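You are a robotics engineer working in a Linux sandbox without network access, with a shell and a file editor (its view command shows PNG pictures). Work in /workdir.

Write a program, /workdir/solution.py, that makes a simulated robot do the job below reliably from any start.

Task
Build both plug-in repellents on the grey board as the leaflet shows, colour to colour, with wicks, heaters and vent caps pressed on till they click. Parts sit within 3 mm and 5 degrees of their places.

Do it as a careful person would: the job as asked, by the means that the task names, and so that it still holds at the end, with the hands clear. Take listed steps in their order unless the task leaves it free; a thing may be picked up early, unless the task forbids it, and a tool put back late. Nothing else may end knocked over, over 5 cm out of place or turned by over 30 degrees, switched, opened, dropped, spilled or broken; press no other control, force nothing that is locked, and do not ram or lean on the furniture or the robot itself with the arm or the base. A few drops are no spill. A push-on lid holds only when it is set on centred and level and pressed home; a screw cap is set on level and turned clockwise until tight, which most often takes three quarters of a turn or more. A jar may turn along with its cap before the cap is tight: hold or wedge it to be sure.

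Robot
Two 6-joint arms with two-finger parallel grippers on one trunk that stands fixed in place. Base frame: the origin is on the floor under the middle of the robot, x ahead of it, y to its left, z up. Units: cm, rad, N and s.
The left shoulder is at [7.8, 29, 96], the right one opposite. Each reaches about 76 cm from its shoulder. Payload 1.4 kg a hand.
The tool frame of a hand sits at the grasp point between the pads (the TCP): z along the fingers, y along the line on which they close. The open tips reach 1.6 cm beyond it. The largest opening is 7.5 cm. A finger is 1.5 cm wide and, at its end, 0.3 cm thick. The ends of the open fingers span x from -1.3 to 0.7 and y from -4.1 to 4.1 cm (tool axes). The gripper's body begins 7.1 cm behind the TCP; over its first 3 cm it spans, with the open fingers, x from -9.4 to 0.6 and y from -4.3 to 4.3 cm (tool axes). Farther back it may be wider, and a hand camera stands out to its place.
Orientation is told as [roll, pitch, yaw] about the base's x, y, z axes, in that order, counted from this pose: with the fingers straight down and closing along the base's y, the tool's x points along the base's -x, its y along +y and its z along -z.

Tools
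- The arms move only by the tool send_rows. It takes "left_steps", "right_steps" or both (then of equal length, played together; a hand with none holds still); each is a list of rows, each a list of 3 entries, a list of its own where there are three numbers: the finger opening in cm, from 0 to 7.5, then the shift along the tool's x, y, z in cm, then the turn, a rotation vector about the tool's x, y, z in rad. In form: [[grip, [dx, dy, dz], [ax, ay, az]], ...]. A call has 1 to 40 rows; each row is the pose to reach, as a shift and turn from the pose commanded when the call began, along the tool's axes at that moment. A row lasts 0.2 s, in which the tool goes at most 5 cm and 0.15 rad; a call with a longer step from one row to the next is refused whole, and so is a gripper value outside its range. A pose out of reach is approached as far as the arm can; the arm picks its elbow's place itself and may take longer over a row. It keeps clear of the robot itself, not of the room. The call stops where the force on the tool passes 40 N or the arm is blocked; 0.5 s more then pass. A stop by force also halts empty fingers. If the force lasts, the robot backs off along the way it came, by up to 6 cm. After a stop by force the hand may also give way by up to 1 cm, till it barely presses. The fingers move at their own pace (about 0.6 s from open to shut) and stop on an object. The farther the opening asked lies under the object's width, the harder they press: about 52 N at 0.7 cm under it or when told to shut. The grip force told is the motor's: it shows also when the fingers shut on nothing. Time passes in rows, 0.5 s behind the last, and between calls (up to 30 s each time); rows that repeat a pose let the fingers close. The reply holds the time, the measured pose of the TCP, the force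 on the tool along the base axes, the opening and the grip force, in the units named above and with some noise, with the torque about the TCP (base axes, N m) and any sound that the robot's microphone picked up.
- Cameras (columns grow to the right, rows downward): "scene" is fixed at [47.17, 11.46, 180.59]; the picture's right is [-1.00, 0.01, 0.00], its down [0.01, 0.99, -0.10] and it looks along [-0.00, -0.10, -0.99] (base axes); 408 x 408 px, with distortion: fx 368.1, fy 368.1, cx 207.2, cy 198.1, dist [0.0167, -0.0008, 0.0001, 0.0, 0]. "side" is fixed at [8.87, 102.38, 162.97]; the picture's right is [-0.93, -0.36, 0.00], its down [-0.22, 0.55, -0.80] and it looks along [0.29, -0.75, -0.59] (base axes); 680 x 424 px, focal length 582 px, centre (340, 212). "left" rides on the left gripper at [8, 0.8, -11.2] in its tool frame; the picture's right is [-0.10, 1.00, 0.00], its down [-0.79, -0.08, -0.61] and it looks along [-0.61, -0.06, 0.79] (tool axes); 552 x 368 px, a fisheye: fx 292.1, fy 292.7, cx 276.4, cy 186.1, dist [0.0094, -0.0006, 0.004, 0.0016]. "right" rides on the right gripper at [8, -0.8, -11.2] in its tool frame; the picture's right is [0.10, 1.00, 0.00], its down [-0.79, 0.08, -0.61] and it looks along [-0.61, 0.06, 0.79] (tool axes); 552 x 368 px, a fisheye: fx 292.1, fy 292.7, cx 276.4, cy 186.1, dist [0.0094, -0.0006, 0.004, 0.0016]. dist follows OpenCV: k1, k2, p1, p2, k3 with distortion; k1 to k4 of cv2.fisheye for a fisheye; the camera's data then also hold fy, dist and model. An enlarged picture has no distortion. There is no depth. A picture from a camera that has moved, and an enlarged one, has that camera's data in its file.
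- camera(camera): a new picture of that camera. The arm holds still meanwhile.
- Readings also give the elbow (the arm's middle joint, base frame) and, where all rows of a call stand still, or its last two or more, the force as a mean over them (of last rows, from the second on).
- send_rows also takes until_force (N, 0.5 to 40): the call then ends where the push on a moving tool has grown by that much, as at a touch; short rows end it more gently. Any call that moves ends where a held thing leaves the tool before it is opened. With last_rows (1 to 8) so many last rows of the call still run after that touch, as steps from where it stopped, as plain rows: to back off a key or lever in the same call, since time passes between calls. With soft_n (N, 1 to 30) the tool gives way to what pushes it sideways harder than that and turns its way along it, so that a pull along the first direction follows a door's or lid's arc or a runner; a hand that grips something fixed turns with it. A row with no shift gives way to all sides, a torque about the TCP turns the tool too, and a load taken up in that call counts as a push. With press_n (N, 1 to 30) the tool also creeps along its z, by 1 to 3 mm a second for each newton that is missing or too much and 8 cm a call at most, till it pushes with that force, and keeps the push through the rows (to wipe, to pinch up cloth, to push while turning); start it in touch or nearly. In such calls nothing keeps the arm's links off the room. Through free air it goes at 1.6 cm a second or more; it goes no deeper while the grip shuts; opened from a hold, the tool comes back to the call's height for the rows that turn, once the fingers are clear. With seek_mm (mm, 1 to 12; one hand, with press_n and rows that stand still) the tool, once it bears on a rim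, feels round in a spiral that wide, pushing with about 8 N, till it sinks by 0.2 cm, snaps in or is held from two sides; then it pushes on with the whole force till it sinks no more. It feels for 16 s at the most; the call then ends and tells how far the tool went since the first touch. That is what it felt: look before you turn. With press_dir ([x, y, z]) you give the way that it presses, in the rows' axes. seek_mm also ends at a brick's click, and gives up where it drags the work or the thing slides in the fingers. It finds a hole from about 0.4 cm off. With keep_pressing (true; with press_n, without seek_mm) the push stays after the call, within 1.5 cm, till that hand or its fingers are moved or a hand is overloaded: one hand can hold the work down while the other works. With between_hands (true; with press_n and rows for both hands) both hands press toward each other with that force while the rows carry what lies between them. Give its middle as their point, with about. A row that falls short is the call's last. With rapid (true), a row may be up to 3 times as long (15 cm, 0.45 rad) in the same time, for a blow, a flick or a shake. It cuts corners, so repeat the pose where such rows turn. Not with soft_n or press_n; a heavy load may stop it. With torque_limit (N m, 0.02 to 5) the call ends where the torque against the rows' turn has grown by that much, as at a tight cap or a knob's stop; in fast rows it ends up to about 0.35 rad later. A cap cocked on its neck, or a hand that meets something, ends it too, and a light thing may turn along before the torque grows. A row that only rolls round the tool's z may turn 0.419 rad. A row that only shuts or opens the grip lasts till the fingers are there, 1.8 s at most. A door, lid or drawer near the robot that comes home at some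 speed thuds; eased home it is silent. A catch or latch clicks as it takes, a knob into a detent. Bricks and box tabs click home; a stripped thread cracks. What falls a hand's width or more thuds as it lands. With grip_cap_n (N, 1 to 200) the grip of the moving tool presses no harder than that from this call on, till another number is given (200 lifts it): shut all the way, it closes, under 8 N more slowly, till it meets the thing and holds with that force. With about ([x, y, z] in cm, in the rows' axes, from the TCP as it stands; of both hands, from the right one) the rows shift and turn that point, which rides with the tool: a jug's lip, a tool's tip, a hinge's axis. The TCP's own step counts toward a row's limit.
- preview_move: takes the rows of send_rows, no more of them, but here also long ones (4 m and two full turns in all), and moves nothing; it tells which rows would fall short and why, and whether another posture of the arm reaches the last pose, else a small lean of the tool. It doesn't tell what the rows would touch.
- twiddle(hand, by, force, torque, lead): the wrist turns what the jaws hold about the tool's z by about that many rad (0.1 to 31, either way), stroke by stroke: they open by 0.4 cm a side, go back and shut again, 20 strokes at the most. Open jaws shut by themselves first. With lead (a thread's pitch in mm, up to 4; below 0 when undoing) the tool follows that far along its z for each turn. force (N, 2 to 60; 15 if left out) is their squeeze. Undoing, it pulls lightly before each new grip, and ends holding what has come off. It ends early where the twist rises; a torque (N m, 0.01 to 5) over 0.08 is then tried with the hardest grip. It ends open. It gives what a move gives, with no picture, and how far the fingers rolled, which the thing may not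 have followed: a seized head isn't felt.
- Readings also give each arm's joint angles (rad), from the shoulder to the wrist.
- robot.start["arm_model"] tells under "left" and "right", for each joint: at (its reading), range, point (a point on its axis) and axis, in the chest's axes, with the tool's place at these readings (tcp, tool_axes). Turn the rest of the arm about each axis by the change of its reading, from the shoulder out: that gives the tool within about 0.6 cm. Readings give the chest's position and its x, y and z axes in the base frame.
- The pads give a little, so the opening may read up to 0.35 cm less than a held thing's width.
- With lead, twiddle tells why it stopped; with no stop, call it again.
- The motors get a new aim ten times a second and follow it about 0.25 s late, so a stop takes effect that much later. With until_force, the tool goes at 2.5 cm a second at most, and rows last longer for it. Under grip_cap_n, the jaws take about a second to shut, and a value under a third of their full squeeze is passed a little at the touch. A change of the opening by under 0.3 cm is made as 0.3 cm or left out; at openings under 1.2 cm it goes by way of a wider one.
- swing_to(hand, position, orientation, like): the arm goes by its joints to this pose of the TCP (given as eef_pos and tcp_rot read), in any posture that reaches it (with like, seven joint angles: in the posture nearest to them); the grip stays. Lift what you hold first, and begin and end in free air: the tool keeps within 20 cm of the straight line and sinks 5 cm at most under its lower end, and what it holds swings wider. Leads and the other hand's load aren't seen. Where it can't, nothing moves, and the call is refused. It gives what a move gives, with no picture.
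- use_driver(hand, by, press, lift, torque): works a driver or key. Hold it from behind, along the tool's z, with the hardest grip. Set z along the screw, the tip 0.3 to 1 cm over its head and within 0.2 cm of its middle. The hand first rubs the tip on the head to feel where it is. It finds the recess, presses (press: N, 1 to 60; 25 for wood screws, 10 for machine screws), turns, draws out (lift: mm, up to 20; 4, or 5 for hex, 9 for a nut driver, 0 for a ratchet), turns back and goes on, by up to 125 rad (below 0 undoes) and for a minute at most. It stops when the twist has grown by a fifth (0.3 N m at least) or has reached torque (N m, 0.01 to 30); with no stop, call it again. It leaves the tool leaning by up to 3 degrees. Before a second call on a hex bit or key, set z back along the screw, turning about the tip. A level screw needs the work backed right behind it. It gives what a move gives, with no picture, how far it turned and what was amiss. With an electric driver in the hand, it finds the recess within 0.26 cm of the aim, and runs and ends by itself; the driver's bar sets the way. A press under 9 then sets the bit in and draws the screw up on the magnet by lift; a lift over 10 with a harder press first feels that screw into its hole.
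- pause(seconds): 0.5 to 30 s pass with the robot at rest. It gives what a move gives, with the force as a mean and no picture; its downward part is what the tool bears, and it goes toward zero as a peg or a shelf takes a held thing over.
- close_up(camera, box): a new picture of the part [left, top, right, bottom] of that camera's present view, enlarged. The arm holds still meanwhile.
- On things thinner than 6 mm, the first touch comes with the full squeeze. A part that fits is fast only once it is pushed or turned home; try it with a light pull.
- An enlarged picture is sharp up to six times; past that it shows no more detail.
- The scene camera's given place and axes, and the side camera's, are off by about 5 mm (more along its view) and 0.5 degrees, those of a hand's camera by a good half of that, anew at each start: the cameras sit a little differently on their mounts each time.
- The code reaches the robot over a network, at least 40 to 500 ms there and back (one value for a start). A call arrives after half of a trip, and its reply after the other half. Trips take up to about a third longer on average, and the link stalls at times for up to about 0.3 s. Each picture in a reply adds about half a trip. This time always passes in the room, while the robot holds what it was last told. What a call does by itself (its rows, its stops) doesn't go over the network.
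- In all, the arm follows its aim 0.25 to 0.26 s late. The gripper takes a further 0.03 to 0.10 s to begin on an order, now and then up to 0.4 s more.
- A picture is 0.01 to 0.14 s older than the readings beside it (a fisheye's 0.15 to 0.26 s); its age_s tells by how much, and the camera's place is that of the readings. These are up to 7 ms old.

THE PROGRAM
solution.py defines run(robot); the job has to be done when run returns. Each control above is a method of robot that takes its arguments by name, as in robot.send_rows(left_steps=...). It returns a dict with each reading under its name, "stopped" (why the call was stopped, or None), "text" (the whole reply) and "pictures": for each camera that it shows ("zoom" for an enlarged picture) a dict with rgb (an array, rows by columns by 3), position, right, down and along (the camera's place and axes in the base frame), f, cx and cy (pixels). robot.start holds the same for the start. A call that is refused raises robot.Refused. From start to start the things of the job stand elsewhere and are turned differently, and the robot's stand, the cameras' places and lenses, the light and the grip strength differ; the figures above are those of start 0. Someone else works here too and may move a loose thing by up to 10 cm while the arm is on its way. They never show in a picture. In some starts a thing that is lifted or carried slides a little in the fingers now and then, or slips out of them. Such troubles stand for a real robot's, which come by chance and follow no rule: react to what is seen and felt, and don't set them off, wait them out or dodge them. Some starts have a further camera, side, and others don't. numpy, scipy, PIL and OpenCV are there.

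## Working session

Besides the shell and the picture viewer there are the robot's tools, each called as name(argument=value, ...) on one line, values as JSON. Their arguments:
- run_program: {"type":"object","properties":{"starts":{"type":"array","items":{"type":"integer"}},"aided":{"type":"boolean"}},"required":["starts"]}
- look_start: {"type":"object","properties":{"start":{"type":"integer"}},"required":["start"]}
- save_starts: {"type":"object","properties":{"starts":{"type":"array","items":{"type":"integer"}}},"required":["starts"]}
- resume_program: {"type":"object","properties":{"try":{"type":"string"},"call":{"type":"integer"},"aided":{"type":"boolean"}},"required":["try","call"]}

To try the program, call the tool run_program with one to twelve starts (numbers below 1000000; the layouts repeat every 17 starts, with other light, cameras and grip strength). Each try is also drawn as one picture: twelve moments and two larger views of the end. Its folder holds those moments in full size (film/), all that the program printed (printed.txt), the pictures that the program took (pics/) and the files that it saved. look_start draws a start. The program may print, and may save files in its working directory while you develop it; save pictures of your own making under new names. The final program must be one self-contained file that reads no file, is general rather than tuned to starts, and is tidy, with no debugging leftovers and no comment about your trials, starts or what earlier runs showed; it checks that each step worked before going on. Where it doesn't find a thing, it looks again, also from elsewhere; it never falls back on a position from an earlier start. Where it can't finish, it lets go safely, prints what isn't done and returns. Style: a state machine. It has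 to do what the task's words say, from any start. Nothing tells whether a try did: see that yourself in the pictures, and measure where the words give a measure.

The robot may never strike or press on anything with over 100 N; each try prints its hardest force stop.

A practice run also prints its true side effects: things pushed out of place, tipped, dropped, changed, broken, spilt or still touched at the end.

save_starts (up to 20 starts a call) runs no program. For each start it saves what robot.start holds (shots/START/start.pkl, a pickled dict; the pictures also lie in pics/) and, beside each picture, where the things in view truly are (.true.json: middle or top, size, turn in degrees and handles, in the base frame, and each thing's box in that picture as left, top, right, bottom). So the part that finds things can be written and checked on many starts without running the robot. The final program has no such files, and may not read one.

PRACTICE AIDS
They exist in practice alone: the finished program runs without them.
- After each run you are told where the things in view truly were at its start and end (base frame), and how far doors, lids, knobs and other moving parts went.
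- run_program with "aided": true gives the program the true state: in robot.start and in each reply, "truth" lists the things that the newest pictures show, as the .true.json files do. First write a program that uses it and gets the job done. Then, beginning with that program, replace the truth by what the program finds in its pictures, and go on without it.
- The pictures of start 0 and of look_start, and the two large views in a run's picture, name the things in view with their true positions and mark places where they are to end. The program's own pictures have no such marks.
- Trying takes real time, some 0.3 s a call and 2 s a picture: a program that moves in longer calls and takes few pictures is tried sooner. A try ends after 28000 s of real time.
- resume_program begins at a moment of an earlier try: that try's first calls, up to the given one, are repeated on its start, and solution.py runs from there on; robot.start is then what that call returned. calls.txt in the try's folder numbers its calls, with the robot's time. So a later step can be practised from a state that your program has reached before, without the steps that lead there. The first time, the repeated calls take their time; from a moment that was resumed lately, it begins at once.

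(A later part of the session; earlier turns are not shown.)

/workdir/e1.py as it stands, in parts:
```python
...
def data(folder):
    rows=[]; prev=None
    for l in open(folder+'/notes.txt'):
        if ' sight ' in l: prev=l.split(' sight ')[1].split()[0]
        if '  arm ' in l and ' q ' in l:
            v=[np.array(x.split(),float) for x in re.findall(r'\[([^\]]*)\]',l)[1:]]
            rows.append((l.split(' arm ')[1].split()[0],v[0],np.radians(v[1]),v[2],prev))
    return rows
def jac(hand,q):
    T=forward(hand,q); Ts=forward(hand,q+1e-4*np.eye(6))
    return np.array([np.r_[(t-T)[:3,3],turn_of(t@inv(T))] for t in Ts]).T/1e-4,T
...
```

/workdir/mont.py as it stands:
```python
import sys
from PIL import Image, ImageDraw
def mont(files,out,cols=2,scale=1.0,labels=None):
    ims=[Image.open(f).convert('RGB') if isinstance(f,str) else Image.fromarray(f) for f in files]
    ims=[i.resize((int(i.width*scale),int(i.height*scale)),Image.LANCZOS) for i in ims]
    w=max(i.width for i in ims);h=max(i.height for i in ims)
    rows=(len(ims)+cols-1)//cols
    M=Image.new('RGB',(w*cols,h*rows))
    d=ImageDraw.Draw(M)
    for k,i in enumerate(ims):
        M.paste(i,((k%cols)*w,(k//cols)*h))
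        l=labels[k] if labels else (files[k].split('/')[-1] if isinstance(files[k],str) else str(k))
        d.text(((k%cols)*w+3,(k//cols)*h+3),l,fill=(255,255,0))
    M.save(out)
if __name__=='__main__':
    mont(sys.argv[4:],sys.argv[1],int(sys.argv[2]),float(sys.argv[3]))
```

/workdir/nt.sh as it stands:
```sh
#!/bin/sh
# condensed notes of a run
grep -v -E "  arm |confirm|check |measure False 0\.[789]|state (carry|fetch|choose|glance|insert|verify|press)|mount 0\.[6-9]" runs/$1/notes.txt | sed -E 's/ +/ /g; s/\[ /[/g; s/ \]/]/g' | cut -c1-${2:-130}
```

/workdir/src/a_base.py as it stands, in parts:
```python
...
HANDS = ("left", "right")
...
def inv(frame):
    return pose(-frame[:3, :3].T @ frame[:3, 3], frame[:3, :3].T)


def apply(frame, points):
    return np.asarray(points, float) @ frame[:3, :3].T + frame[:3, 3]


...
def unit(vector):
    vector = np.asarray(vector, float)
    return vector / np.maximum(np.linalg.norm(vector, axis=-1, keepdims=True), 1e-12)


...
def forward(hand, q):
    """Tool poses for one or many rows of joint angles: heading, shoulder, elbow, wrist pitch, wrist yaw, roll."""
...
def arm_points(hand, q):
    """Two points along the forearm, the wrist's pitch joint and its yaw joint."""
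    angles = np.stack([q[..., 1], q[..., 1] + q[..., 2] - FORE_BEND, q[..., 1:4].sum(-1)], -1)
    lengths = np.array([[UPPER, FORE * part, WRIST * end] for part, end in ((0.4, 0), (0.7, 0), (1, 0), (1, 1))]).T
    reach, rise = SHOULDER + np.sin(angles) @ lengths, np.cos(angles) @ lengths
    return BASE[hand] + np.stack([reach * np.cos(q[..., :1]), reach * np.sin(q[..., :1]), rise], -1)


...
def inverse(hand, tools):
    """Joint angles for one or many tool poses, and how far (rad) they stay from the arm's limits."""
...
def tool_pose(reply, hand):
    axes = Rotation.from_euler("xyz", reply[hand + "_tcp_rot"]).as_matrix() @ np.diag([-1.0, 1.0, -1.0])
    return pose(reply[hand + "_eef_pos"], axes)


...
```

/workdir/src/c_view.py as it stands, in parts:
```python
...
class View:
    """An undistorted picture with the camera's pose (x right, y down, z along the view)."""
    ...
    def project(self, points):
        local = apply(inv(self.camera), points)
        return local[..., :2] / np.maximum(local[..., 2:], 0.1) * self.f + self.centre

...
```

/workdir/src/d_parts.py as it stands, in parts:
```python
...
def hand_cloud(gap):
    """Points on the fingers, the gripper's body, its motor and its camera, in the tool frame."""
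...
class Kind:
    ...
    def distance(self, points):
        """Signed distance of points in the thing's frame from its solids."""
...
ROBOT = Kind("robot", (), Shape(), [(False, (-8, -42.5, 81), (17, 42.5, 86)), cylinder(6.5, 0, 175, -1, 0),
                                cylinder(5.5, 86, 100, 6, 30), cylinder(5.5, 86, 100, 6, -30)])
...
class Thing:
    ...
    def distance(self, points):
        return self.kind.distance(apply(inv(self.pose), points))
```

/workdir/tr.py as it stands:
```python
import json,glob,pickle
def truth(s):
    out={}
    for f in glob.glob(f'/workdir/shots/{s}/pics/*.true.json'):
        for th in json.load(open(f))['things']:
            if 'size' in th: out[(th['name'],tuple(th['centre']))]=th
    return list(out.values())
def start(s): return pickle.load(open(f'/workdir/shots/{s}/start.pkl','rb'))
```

```bash
cd /workdir && cat > w2.py <<'E'
from dv import *
q=np.array([-0.09,0.54,1.41,1.22,-0.19,0.7]); 
for s in (1,-1):
    qq=q.copy(); qq[4]*=s
    for r in (1,-1):
        q3=qq.copy(); q3[5]*=r; T=forward('right',q3); 
        if np.linalg.norm(T[:3,3]-[42.97,-27.48,91.92])<1.5:
            n=unit([1,-1,0]); c=apply(T,hand_cloud(5.3)); i=(c@n).argmax(); print(q3,T[:3,3],'hand',(c@n).max(),hand_cloud(5.3)[i],'links',arm_points('right',q3)@n)
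ims=[]
for j in (0,1,5,6,9,12,13,30,14,15,16,17):
    st=tr.start(j)
    for cam in ('side',):
        if cam not in st['pictures']: continue
        v=View(st['pictures'][cam]); im=np.ascontiguousarray(v.rgb.clip(0,255).astype(np.uint8)); im=cv2.resize(im,None,fx=2,fy=2,interpolation=cv2.INTER_CUBIC)
        for h in HANDS:
            T=tool_pose(st,h); q=inverse(h,T)[0]
            for p in arm_points(h,q):
                px=v.project(p)*2; r=5*v.f/apply(inv(v.camera),p)[2]*2
                cv2.circle(im,tuple(px.astype(int)),int(r),(255,0,0),1,cv2.LINE_AA); cv2.circle(im,tuple(px.astype(int)),2,(255,0,0),-1)
            for px in v.project(apply(T,hand_cloud(7.5)))*2: cv2.circle(im,tuple(px.astype(int)),1,(0,255,0),-1)
            c=v.project(arm_points(h,q)[3])*2
            if 60<c[0]<im.shape[1]-60 and 60<c[1]<im.shape[0]-60:
                ims.append(cv2.getRectSubPix(im,(520,520),tuple(map(float,c))))
ims=ims[:6]; ims+=[ims[0]*0]*(6-len(ims))
cv2.imwrite('v/m.png',np.vstack([np.hstack(ims[:3]),np.hstack(ims[3:])])[...,::-1])
q=np.array([0.29,0.3,2.48,0.62,-0.49,1.01])
for s in (1,-1):
  for r in (1,-1):
    q3=q*[1,1,1,1,s,r]; T=forward('right',q3)
    if np.linalg.norm(T[:3,3]-[18.75,-14.57,81.3])<1.5:
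        c=apply(T,hand_cloud(4.1)); d=ROBOT.distance(c); i=np.argsort(d)[:4]; print(d[i],hand_cloud(4.1)[i],c[i], ROBOT.distance(arm_points('right',q3)))
E
python3 w2.py
```

```text
[-0.09  0.54  1.41  1.22 -0.19  0.7 ] [ 42.923 -27.386  92.057] hand 61.068551458223375 [-10.    5.4  -9.6] links [45.085 50.839 56.593 56.432]
[-0.354 -0.343 -0.215 -0.158] [[ 0.55  -2.695 -0.4  ]
 [ 0.55  -2.567  0.3  ]
 [ 0.55  -2.81  -1.03 ]
 [ 0.55  -3.207 -2.   ]] [[ 16.646 -16.31   81.937]
 [ 16.491 -15.95   81.343]
 [ 16.785 -16.634  82.472]
 [ 16.842 -17.288  83.289]] [16.333 15.775 18.587 12.595]
```

View /workdir/v/m.png

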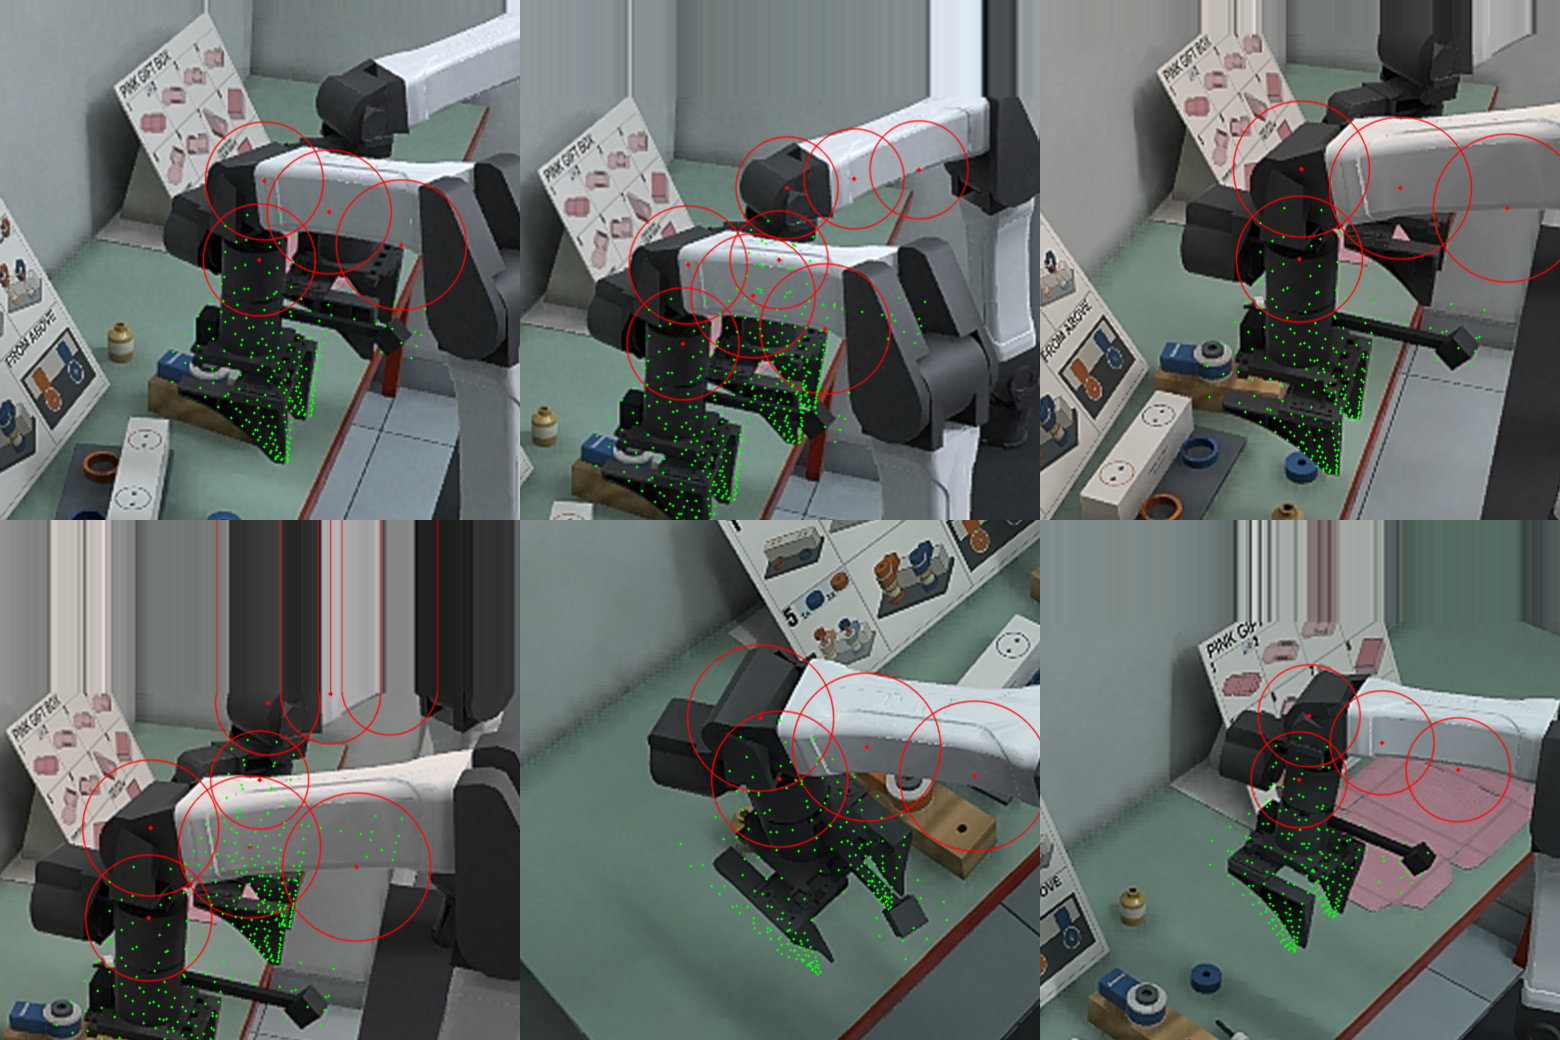

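```bash
cd /workdir && for s in 42 26 27 30; do stat -c '%y' runs/021_start$s/fit0*_001_* runs/021_start$s/notes.txt | cut -c12-19 | tr '\n' ' '; tail -1 runs/021_start$s/notes.txt; done; ./nt.sh 021_start26 150 | grep -E "choose|TROUBLE|sought|push|set down|measure"; grep -c "leant" runs/0[12]*/log.txt | grep -v ":0"; grep -h -o "out of reach, approached[^}]*" runs/0[12]*/log.txt | sed 's/[0-9.]\+/N/g' | sort | uniq -c | sort -rn | head; cat src/c_view.py
```

```text
05:23:29 05:45:37 [139 240s 1499] state finish
05:23:20 06:04:23 [247 418s 2626] state finish
05:23:23 05:48:21 [155 283s 1663] state finish
05:23:26 05:34:25 [67 153s 827] state finish
[16 9s 130] choose ('bottle', 'orange') [31.32 30.84 76.7] [4.7, 0.5, 4.9, 0.9] ('left', 3.5, True)
[34 48s 290] choose ('bottle', 'blue') [71.02 -27.99 76.7] [4.9] ('right', 1.55, True)
[55 78s 495] choose ('wick', 'orange') [45.12 -37.98 75.15] [5.7, 7.6, 6.0, 7.6] ('right', 2.3, False)
[66 99s 614] measure True 0.82
[68 103s 650] set down [-0.07 0.01 0.3] [-0.39 0. 0.38]
[70 106s 667] choose ('wick', 'orange') [34.44 -32.98 75.15] [1.3, 7.6, 1.6, 7.6] ('right', 2.3, True)
[97 149s 961] push 19 [-1.9 -1.54 16.83] [43.36 5.31 82.33] True
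[101 151s 990] choose ('wick', 'blue') [59.35 30.35 75.15] [7.6] ('left', 1.3, False)
[110 176s 1105] measure True 0.81
[112 180s 1132] set down [-0.01 -0.05 0.98] [-0.38 -0.11 0.32]
[114 182s 1145] choose ('wick', 'blue') [34.48 39.46 75.15] [1.3] ('left', 2.3, True)
[138 220s 1378] push 19 [-1.81 1.16 17.27] [45.73 -5.15 82.57] False
[139 222s 1389] push 29 [0.33 -0.69 25.93] [45.31 -4.82 81.91] True
[143 224s 1413] choose ('heater', 'orange') [48.47 24.24 79.7] [0.6, 0.8] ('left', 3.6, True)
[161 252s 1569] push 19 [-0.47 -0.05 16.78] [47.9 6.23 84.4] True
[165 255s 1595] choose ('heater', 'blue') [45.11 -20.83 79.7] [0.8] ('right', 3.6, True)
[168 268s 1645] TROUBLE the heater is not where it was
[172 274s 1675] choose ('heater', 'blue') [45.11 -20.83 79.7] [0.8] ('right', 3.6, True)
[192 305s 1816] push 19 [-0.54 0. 17.47] [50.05 -4.47 84.45] False
[193 306s 1832] push 29 [-0.12 -0.02 25.98] [49.79 -4.57 83.94] True
[197 309s 1861] choose ('cap', 'blue') [33.3 -7.53 74.85] [0.4, 0.4] ('right', 4.2, True)
[209 344s 2139] sought [0.1 -0.36 -0.06] [-0.6 0.48 8.15] None
[216 354s 2199] push 19 [-0.58 -0.22 17.65] [45.86 -5.04 86.46] True
[220 357s 2223] choose ('cap', 'orange') [50.75 38.94 74.85] [0.4] ('left', 4.2, True)
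[235 402s 2538] sought [-0.11 -0.27 0.11] [-0.82 1.15 8.33] None
[242 414s 2592] push 19 [0.03 -0.01 19.71] [43.68 5.31 86.62] False
[243 415s 2604] push 29 [0.69 -0.76 25.58] [43.49 5.49 86.29] True
runs/019_start25/log.txt:24
runs/021_start30/log.txt:15
     45 out of reach, approached as far as the arm can': "row N (row N: the arm would meet the robot's body; short by N cm and N rad)"
      5 out of reach, approached as far as the arm can': 'row N (row N: joint N at its end (N is at the shoulder); short by N cm and N rad)', 'the right forearm leant on something, up to N N': '', 'hardest press of base, trunk or arm so far': 'N N', 'stops so far': 'N, the hardest at N N', 'stopped in row N (right hand)': 'the arm was blocked; the commanded pose is now the measured one'
      2 out of reach, approached as far as the arm can': 'row N (row N: joint N at its end (N is at the shoulder); short by N cm and N rad)', 'the right forearm leant on something, up to N N': '', 'hardest press of base, trunk or arm so far': 'N N', 'stops so far': 'N, the hardest at N N'
      1 out of reach, approached as far as the arm can': 'row N (row N: joint N at its end (N is at the shoulder); short by N cm and N rad)', 'the right forearm leant on something, up to N N': '', 'stops so far': N, 'stopped in row N (right hand)': 'the arm was blocked; the commanded pose is now the measured one'
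      1 out of reach, approached as far as the arm can': 'row N (row N: joint N at its end (N is at the shoulder); short by N cm and N rad)', 'the right forearm leant on something, up to N N': '', 'stops so far': N
      1 out of reach, approached as far as the arm can': 'row N (row N: joint N at its end (N is at the shoulder); short by N cm and N rad)', 'stops so far': N
      1 out of reach, approached as far as the arm can': 'row N (row N: joint N at its end (N is at the shoulder); short by N cm and N rad)', 'stops so far': 'N, the hardest at N N'
      1 out of reach, approached as far as the arm can': 'row N (row N: joint N at its end (N is at the shoulder); short by N cm and N rad)', 'hardest press of base, trunk or arm so far': 'N N', 'stops so far': 'N, the hardest at N N'


# ---------------------------------------------------------------- fitting shapes to pictures

TABLE_Z = 74.0


class View:
    """An undistorted picture with the camera's pose (x right, y down, z along the view)."""

    def __init__(self, picture, camera=None):
        axes = np.array([picture["right"], picture["down"], picture["along"]], float).T
        self.camera = pose(picture["position"], Rotation.from_matrix(axes).as_matrix()) if camera is None else camera
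        self.f = float(picture["f"])
        self.centre = np.array([picture["cx"], picture["cy"]], float) - 0.5
        self.rgb = np.asarray(picture["rgb"], np.float32)
        self.size = np.array(self.rgb.shape[1::-1])
        self.blurred = {}

    def smooth(self, sigma):
        sigma = round(sigma, 1)
        if sigma not in self.blurred:
            self.blurred[sigma] = cv2.GaussianBlur(self.rgb, (0, 0), sigma)
        return self.blurred[sigma]

    def project(self, points):
        local = apply(inv(self.camera), points)
        return local[..., :2] / np.maximum(local[..., 2:], 0.1) * self.f + self.centre

    def rays(self, pixels):
        flat = (np.asarray(pixels, float) - self.centre) / self.f
        return unit(np.concatenate([flat, np.ones_like(flat[..., :1])], -1)) @ self.camera[:3, :3].T

    def on_level(self, pixels, height):
        rays = self.rays(pixels)
        return self.camera[:3, 3] + rays * (height - self.camera[2, 3]) / np.minimum(rays[..., 2:], -1e-3)

    def inside(self, pixels, margin=2):
        return ((pixels >= margin) & (pixels <= self.size - 1 - margin)).all(-1)

    def cast(self, bodies, pixels):
        """What a list of (shape, pose) shows at these pixels: depth, paint, normal."""
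        eye, rays = self.camera[:3, 3], self.rays(pixels)
        depth, paint = np.full(len(rays), np.inf), np.full(len(rays), PAINT["table"])
        normal = np.tile(Z, (len(rays), 1))
        for shape, frame in bodies:
            d, p, n = shape.cast(apply(inv(frame), eye), rays @ frame[:3, :3])
            hit = d < depth
            depth[hit], paint[hit], normal[hit] = d[hit], p[hit], n[hit] @ frame[:3, :3].T
        return depth, paint, normal


def sample(image, pixels):
    pixels = pixels.astype(np.float32)
    return cv2.remap(image, pixels[..., 0], pixels[..., 1], cv2.INTER_LINEAR, borderMode=cv2.BORDER_REPLICATE)


class Edges:
    """The visible edge samples of a posed shape, with the change of colour to expect across each."""

    def __init__(self, view, shape, frame, others=(), gap=1.2):
        eye = view.camera[:3, 3]
        rows = shape.outline(apply(inv(frame), eye))
        points = apply(frame, rows[:, :3])
        pixels = view.project(points)
        index = np.flatnonzero((rows[:, 6] > 0) & view.inside(pixels, 3))
        points, pixels = points[index], pixels[index]
        across = unit(view.project(points + 0.01 * rows[index, 3:6] @ frame[:3, :3].T) - pixels)[:, ::-1] * [1, -1]
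        sides = np.r_[pixels - gap * across, pixels + gap * across]
        depth, paint, normal = view.cast([(shape, frame), *others], sides)
        depth, paint, normal = depth.reshape(2, -1), paint.reshape(2, -1), normal.reshape(2, -1, 3)
        distance = np.linalg.norm(points - eye, axis=1)
        slack = 0.12 + np.sqrt(5 * gap * distance / view.f)
        free = view.cast([(shape, frame), *others], pixels)[0] > distance - 0.08
        seen = free & (np.abs(depth.min(0) - distance) < slack)
        step = (paint[0] != paint[1]) | ((normal[0] * normal[1]).sum(1) < 0.8)
        shade = 0.22 * np.clip(normal[..., 2] - 1, -2.0, 0)
        change = TONES[paint[1]] - TONES[paint[0]] + (shade[1] - shade[0])[:, None]
        keep = seen & step
        self.index, self.local = index[keep], rows[index[keep], :3]
        self.pixels, self.across, self.change = pixels[keep], across[keep], change[keep]
        self.plain = (paint[0] == paint[1])[keep]
        self.vague = (paint == PAINT["unknown"]).any(0)[keep]
        self.trust = rows[index[keep], 6] * np.where(self.plain, 0.6, 1.0)

    def __len__(self):
        return len(self.index)

    def agreement(self, change):
        """How well (0..1) changes of log colour, one row of them per sample, fit the expected ones."""
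        light, wanted = change.mean(-1), self.change.mean(-1)[:, None]
        hue, wanted_hue = change - light[..., None], (self.change - wanted)[:, None]
        size = np.linalg.norm(wanted_hue, axis=-1)
        along = (hue * wanted_hue).sum(-1) / np.maximum(size, 1e-6) ** 2
        stray = np.linalg.norm(hue - np.clip(along, 0, 1.4)[..., None] * wanted_hue, axis=-1)
        by_hue = np.clip(along / 0.5, -1, 1) * np.minimum(size / 0.2, 1)
        signed = np.clip(light * np.sign(wanted) / np.maximum(0.45 * np.abs(wanted), 0.1), -1, 1)
        sure = np.clip(np.abs(wanted) / 0.5, 0, 1)
        by_light = sure * signed + (1 - sure) * np.minimum(np.abs(light) / 0.15, 0.8)
        share = np.minimum(size / 0.3, 0.85)
        fit = np.clip(share * by_hue + (1 - share) * by_light, 0, 1)
        fit /= 1 + (stray / (0.12 + 0.15 * self.plain[:, None] + 0.3 * size + 0.15 * np.abs(light))) ** 4
        return np.where(self.vague[:, None], np.minimum(np.linalg.norm(change, axis=-1) / 0.4, 0.6), fit)


def slide(view, shape, frame, others, reach, grain):
    """Slides the outline over the picture by up to reach (cm); gives the best score and pose.

    grain (cm) is the step of the search, and about as much as the outline may be wrong in shape."""
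    edges = Edges(view, shape, frame, others)
    if len(edges) < 12:
        return 0.0, frame
    middle = apply(frame, edges.local.mean(0))
    scale = view.f / apply(inv(view.camera), middle)[2]
    step = max(grain * scale, 1.0)
    count = int(np.ceil(reach * scale / step))
    shifts = step * np.stack(np.meshgrid(*[np.arange(-count, count + 1)] * 2), -1).reshape(-1, 2)
    shifts = shifts[np.linalg.norm(shifts, axis=1) <= (count + 0.5) * step]
    image = np.log(view.smooth(0.5 * step) + 8.0)
    spots, side = edges.pixels[:, None] + shifts, step * edges.across[:, None]
    fit = edges.agreement(sample(image, spots + side) - sample(image, spots - side)) * view.inside(spots)
    scores = edges.trust @ fit / edges.trust.sum()
    best = (scores - 0.04 * (shifts ** 2).sum(1) / (reach * scale) ** 2).argmax()
    before, after = view.rays(view.project(middle) + [[0, 0], shifts[best]])
    swing = pose(view.camera[:3, 3]) @ spin(np.cross(before, after)) @ pose(-view.camera[:3, 3])
    return scores[best], swing @ frame


def find_edges(view, edges, reach):
    """For each sample, the offset (px) across the edge to the likeliest picture edge, and its likelihood."""
    step = max(reach / 10.0, 0.5)
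    half = max(int(round(1.6 / step)), 1)
    offsets = step * np.arange(-int(reach / step) - half - 1, int(reach / step) + half + 2)
    along = edges.across[:, None, ::-1] * [1, -1]
    spots = edges.pixels[:, None] + offsets[:, None] * edges.across[:, None]
    image = view.smooth(max(0.7, 0.6 * step))
    profile = sum(sample(image, spots + k * along) for k in (-1.5, 0, 1.5)) / 3
    slope = np.linalg.norm(profile[:, 2:] - profile[:, :-2], axis=-1)
    slope = slope[:, half - 1:slope.shape[1] - half + 1]
    logs = np.log(profile + 8.0)
    fit = edges.agreement(logs[:, 2 * half:] - logs[:, :-2 * half])[:, 1:-1]
    left, middle, right = slope[:, :-2], slope[:, 1:-1], slope[:, 2:]
    offsets = offsets[half + 1:-half - 1]
    fit = fit * ((middle >= left) & (middle > right)) * view.inside(spots[:, half + 1:-half - 1])
    rows = np.arange(len(fit))
    best = (fit * middle ** 0.3 * np.exp(-0.7 * (offsets / reach) ** 2)).argmax(1)
    left, middle, right = left[rows, best], middle[rows, best], right[rows, best]
    fine = 0.5 * (left - right) / np.minimum(left - 2 * middle + right, -1e-6)
    return offsets[best] + step * np.clip(fine, -1, 1), fit[rows, best]


def nudged(frame, twist, pivot):
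    return pose(pivot + twist[:3]) @ spin(twist[3:]) @ pose(-pivot) @ frame


def springs(shifts, turns, axes=np.eye(3)):
    """The stiffness that ties a fit to its prior pose, from the standard deviations along and about these axes."""
    both = np.kron(np.eye(2), axes)
    return both / np.r_[np.broadcast_to(shifts, 3), np.broadcast_to(turns, 3)] ** 2 @ both.T


def refine(view, shape, frame, others, prior, stiffness, reaches):
    """Fits the pose to the picture's edges. Gives the share of the outline that fits, and the pose."""
    share = 0.0
    for reach in reaches:
        edges = Edges(view, shape, frame, others)
        if len(edges) < 12:
            return 0.0, frame
        middle = edges.local.mean(0)
        scale = view.f / apply(inv(view.camera) @ frame, middle)[2]
        reach = max(reach * scale, 2.0)
        offsets, fit = find_edges(view, edges, reach)
        targets = edges.pixels + offsets[:, None] * edges.across
        noise = max(0.12 * reach, 0.5)
        for width in (4.0, 2.5, 1.5, 1.5):
            points, pivot = apply(frame, edges.local), apply(frame, middle)
            local = apply(inv(view.camera), points)
            slope = np.c_[edges.across, -(edges.across * local[:, :2]).sum(1) / local[:, 2]] * view.f / local[:, 2:]
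            slope = slope @ view.camera[:3, :3].T
            jacobian = np.c_[slope, np.cross(points - pivot, slope)]
            error = ((targets - view.project(points)) * edges.across).sum(1)
            weight = edges.trust * fit / (1 + (error / (width * noise)) ** 2) ** 2 / (3 * noise) ** 2
            back = np.r_[apply(prior, middle) - pivot, turn_of(prior @ inv(frame))]
            twist = np.linalg.solve(jacobian.T * weight @ jacobian + stiffness,
                                    jacobian.T @ (weight * error) + stiffness @ back)
            frame = nudged(frame, twist, pivot)
        share = float(edges.trust @ (np.minimum(fit / 0.6, 1) * (np.abs(error) < 1.2 + 0.012 * scale)) / edges.trust.sum())
    return share, frame
```

```bash
cd /workdir && grep -E "^\[(16[6-9]|17[0-5]|20[5-9]|23[1-5]) " runs/021_start26/notes.txt | grep -v -E "check|state" | cut -c1-160; grep -h lowered runs/01[79]*/notes.txt runs/02*/notes.txt | cut -d']' -f2- | awk '{print}' | grep True | cut -c1-70; python3 mont.py v/m.png 3 1.0 runs/021_start26/fit168* runs/021_start26/fit175* runs/021_start26/fit207*
```

```text
[168 268s 1645] sight heater [0.88] [-0.34 -2.66 -1.73] [-3.11  0.56  0.25]
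[168 268s 1645] TROUBLE the heater is not where it was
[172 274s 1675] confirm heater 0.87 0.82 [ 45.11 -20.83  79.7 ]
[172 274s 1675] choose ('heater', 'blue') [ 45.11 -20.83  79.7 ] [0.8] ('right', 3.6, True)
[174 281s 1693] sight heater [0.89] [-0.36 -2.63 -1.74] [-3.01  0.64  0.42]
[174 281s 1693]   arm right [-1.34 -0.29 -0.26] [-2.37  2.72  4.07] q [0.25 0.51 1.56 0.75 0.14 0.72]
[205 323s 1933] sight board [0.82] [ 0.6  -0.36  0.1 ] [ 0.11 -0.71 -0.01]
[205 323s 1933]   arm right [-0.85 -0.65 -0.37] [-2.89  1.42  4.17] q [ 0.55  0.79  1.04  1.07 -0.03  0.09]
[205 323s 1933] measure False 0.87
[205 323s 1933] held [ 0.    0.01 -0.15] [ 0.07  0.14 -0.05]
[205 323s 1933] align [-0.48 -0.39  3.83] 0.62
[207 325s 1949] sight board [0.87] [-0.11  0.19 -0.01] [ 0.1  -0.26  0.31]
[207 325s 1949]   arm right [-0.73 -0.82 -0.35] [-2.98  1.68  3.87] q [ 0.55  0.81  1.1   0.98 -0.01  0.09]
[207 325s 1949] measure False 0.86
[207 325s 1949] held [-0. -0. -0.] [-0.02 -0.1   0.01]
[207 325s 1949] align [ 0.01 -0.01  1.38] 0.02
[208 327s 1963] lowered True [-0.04 -0.23  0.87] [-1.1 -1.5  1.2]
[209 344s 2139] sought [ 0.1  -0.36 -0.06] [-0.6   0.48  8.15] None
[231 380s 2337] sight board [0.82] [ 0.02  0.05 -0.1 ] [0.02 0.06 0.1 ]
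[231 380s 2337]   arm left [-1.03 -0.07 -0.01] [ 2.44 -1.03 -2.94] q [-0.55  0.74  1.25  0.96  0.02 -0.1 ]
[231 380s 2337] measure False 0.89
[231 380s 2337] held [ 0.  0. -0.] [-0.02  0.06  0.  ]
[231 380s 2337] align [-0.27 -0.18  1.62] 0.32
[233 382s 2354] sight board [0.82] [-0.02 -0.06 -0.04] [-0.02  0.08 -0.05]
[233 382s 2354]   arm left [-1.03 -0.02  0.03] [ 2.46 -1.11 -2.89] q [-0.54  0.75  1.23  0.96  0.02 -0.1 ]
[233 382s 2355] measure False 0.89
[233 382s 2355] held [ 0. -0. -0.] [-0.03  0.02  0.02]
[233 382s 2355] align [-0.12  0.11  1.46] 0.16
[234 384s 2370] lowered True [ 0.03 -0.09  0.78] [-0.7  1.  -0.6]
[235 402s 2538] sought [-0.11 -0.27  0.11] [-0.82  1.15  8.33] None
 lowered True [0.14 0.07 0.22] [-1.   0.7  2.7]
 lowered True [ 0.1  -0.03  0.17] [-1.4  0.1  1.7]
 lowered True [0.2  0.17 0.49] [-0.1  0.2  0.3]
 lowered True [ 0.09 -0.03  0.16] [-2.6  1.1 -0.6]
 lowered True [-0.04 -0.11  0.21] [-0.6  2.1 -0.2]
 lowered True [0.04 0.03 0.12] [-2.4  1.   0.7]
 lowered True [ 0.06  0.08 -0.07] [-1.9 -1.4  1.1]
 lowered True [-0.01  0.    0.17] [ 1.7 -0.1  2.1]
 lowered True [ 0.1  -0.04  0.25] [ 0.9 -0.3  1.6]
 lowered True [0.08 0.01 0.23] [-3.6  0.5 -1.3]
 lowered True [0.01 0.   0.16] [-0.9 -1.2  0.2]
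 lowered True [-0.04 -0.23  0.87] [-1.1 -1.5  1.2]
 lowered True [ 0.03 -0.09  0.78] [-0.7  1.  -0.6]
 lowered True [ 0.01  0.06 -0.02] [-1.5 -0.4  2.2]
 lowered True [-0.14 -0.04  0.97] [-0.4 -0.8 -0.4]
 lowered True [0.17 0.24 0.8 ] [-1.2  1.3  0.6]Traceback (most recent call last):
  File "/workdir/mont.py", line 16, in <module>
    mont(sys.argv[4:],sys.argv[1],int(sys.argv[2]),float(sys.argv[3]))
    ~~~~^^^^^^^^^^^^^^^^^^^^^^^^^^^^^^^^^^^^^^^^^^^^^^^^^^^^^^^^^^^^^^
  File "/workdir/mont.py", line 4, in mont
    ims=[Image.open(f).convert('RGB') if isinstance(f,str) else Image.fromarray(f) for f in files]
         ~~~~~~~~~~^^^
    fp = builtins.open(filename, "rb")
FileNotFoundError: [Errno 2] No such file or directory: 'runs/021_start26/fit175*'
```

View /workdir/v/m.png

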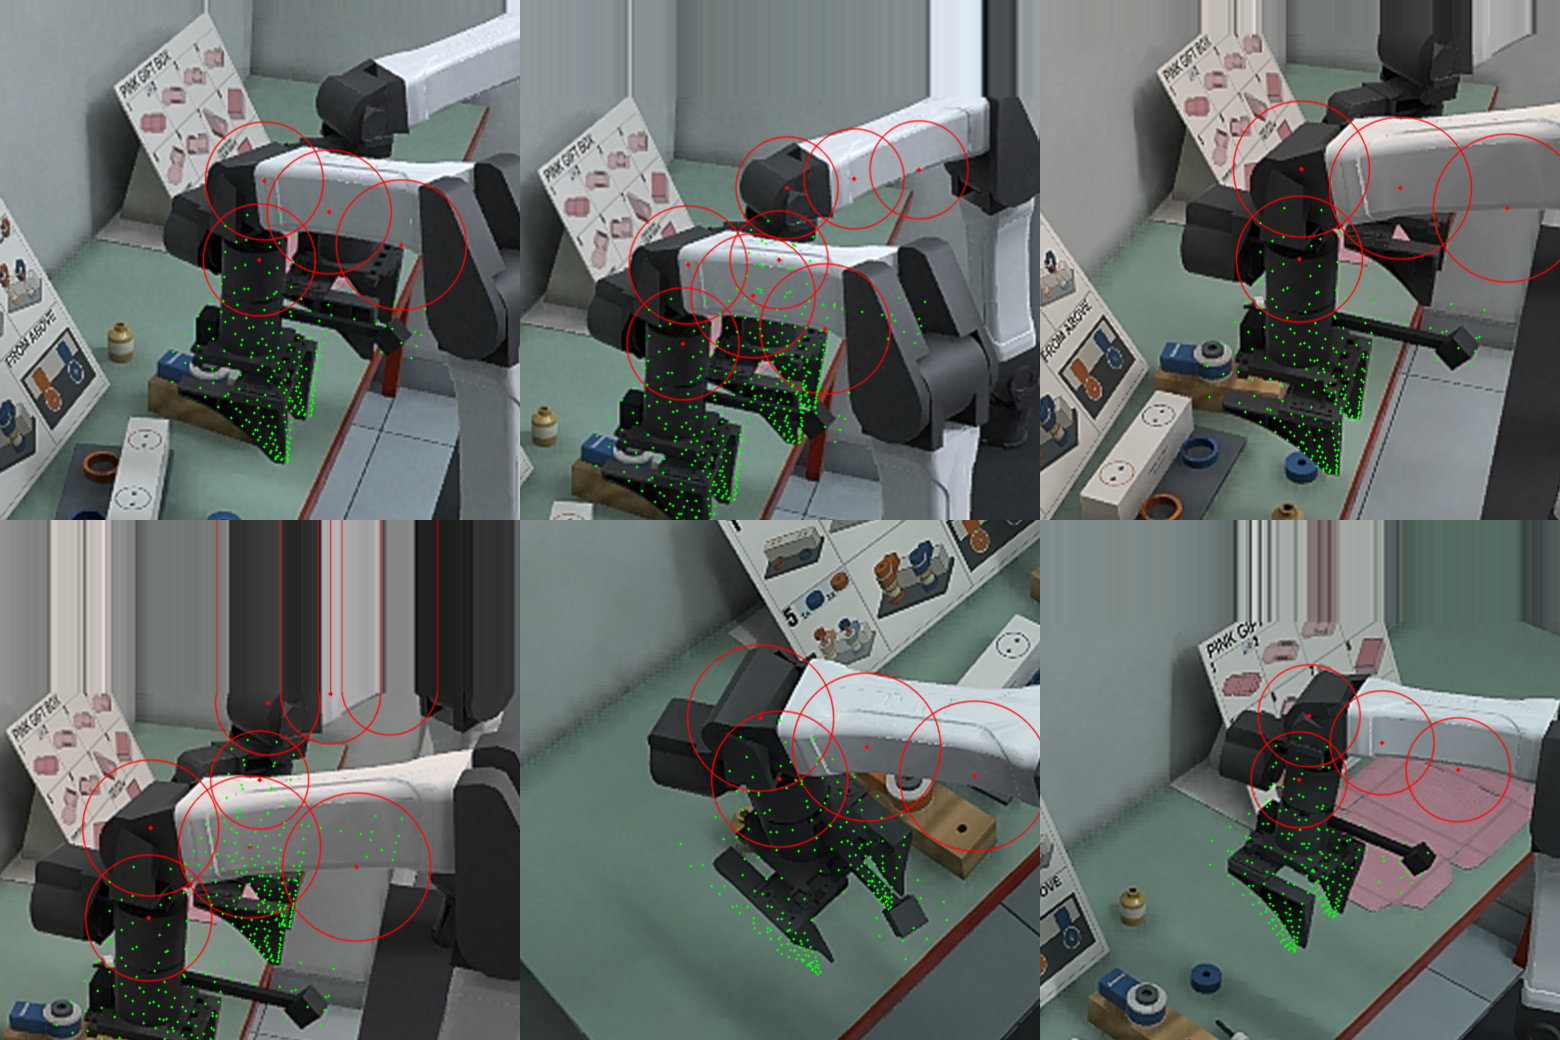

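```bash
cd /workdir && cat > e3.py <<'E'
from e1 import *
sets=[]
for f in sorted(glob.glob('runs/01[6-9]*')+glob.glob('runs/02[01]*')):
    if not os.path.exists(f+'/notes.txt'): continue
    D=data(f)
    for h in HANDS:
        R=[r for r in D if r[0]==h]
        if len(R)>=3: sets.append((f[5:],h,R))
for W in (np.r_[[1/0.3]*3,1/0.01,1/0.01,1/0.025],np.r_[[1/0.3]*3,1/0.015,1/0.015,1/0.05],np.r_[[1/0.2]*3,1/0.015,1/0.015,1/0.03]):
 for pr in ([0.008,0.035,0.03,0.035,0.8,0.8,0.2],[0.008,0.035,0.03,0.035,0.8,0.8,0.8],[1e-5,0.035,0.03,0.035,0.8,0.8,0.2]):
  E={0:[],1:[]}
  for f,h,R in sets:
    S=[];x=None
    for _,s,t,q,_ in R:
        A=np.c_[jac(h,q)[0][:,[0,3,4,5]],np.eye(6)[:,:3]]; b=np.r_[s,t]
        if S and np.abs(S[-1][0]-q).max()>0.25:
            for k in E: E[k].append(b-A@x-k*(S[-1][2]-S[-1][1]@x))
        S=[r for r in S if np.abs(r[0]-q).max()>0.25]+[(q,A,b)]
        a=np.vstack([r[1]*W[:,None] for r in S]); x=np.linalg.solve(a.T@a+np.diag(1/np.array(pr)**2),a.T@np.concatenate([r[2]*W for r in S]))
  for k,e in E.items():
        e=np.array(e); p=np.linalg.norm(e[:,:3],axis=1); a=np.degrees(np.linalg.norm(e[:,3:5],axis=1))
        print(W[[0,3,5]],pr[0],pr[-1],k,len(e),'pos',np.percentile(p,[50,80,95,100]).round(2),'tilt',np.percentile(a,[50,80,95,100]).round(1))
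E
python3 e3.py; cat ed.py
```

```text
[  3.333 100.     40.   ] 0.008 0.2 0 155 pos [0.26 0.48 0.8  2.55] tilt [0.4 1.1 1.9 4.3]
[  3.333 100.     40.   ] 0.008 0.2 1 155 pos [0.34 0.62 1.07 2.75] tilt [0.5 1.  2.2 4.5]
[  3.333 100.     40.   ] 0.008 0.8 0 155 pos [0.28 0.51 0.77 2.53] tilt [0.4 1.  1.9 4.3]
[  3.333 100.     40.   ] 0.008 0.8 1 155 pos [0.34 0.62 1.09 2.75] tilt [0.6 1.  2.2 4.5]
[  3.333 100.     40.   ] 1e-05 0.2 0 155 pos [0.28 0.51 0.83 2.68] tilt [0.5 1.1 1.9 4.3]
[  3.333 100.     40.   ] 1e-05 0.2 1 155 pos [0.35 0.67 1.12 2.92] tilt [0.6 1.  2.2 4.5]
[ 3.333 66.667 20.   ] 0.008 0.2 0 155 pos [0.26 0.49 0.81 2.55] tilt [0.5 1.2 1.9 4.3]
[ 3.333 66.667 20.   ] 0.008 0.2 1 155 pos [0.35 0.63 1.02 2.74] tilt [0.6 1.  2.2 4.5]
[ 3.333 66.667 20.   ] 0.008 0.8 0 155 pos [0.27 0.51 0.79 2.53] tilt [0.4 1.2 1.9 4.3]
[ 3.333 66.667 20.   ] 0.008 0.8 1 155 pos [0.35 0.64 1.02 2.74] tilt [0.6 1.  2.2 4.5]
[ 3.333 66.667 20.   ] 1e-05 0.2 0 155 pos [0.27 0.52 0.79 2.65] tilt [0.5 1.2 1.9 4.3]
[ 3.333 66.667 20.   ] 1e-05 0.2 1 155 pos [0.36 0.66 1.04 2.87] tilt [0.6 1.  2.2 4.6]
[ 5.    66.667 33.333] 0.008 0.2 0 155 pos [0.26 0.5  0.86 2.5 ] tilt [0.5 1.1 1.8 4.5]
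[ 5.    66.667 33.333] 0.008 0.2 1 155 pos [0.34 0.62 1.   2.69] tilt [0.6 1.  2.2 4.7]
[ 5.    66.667 33.333] 0.008 0.8 0 155 pos [0.27 0.51 0.81 2.49] tilt [0.5 1.2 1.8 4.5]
[ 5.    66.667 33.333] 0.008 0.8 1 155 pos [0.34 0.64 1.   2.69] tilt [0.6 1.  2.2 4.7]
[ 5.    66.667 33.333] 1e-05 0.2 0 155 pos [0.29 0.52 0.84 2.57] tilt [0.6 1.2 2.  4.6]
[ 5.    66.667 33.333] 1e-05 0.2 1 155 pos [0.36 0.65 1.02 2.79] tilt [0.6 1.  2.  4.9]
def sub(f,a,b):
    s=open(f).read(); assert s.count(a)==1,(f,a,s.count(a)); open(f,'w').write(s.replace(a,b))
def cut(f,a,b,new):
    s=open(f).read(); i=s.index(a); j=s.index(b,i) if b else len(s); open(f,'w').write(s[:i]+new+s[j:])
J='src/i_job.py'; A='src/g_arm.py'; P='src/f_plan.py'; R='src/h_room.py'; D='src/d_parts.py'; E='src/e_find.py'; C='src/c_view.py'; B='src/a_base.py'
```

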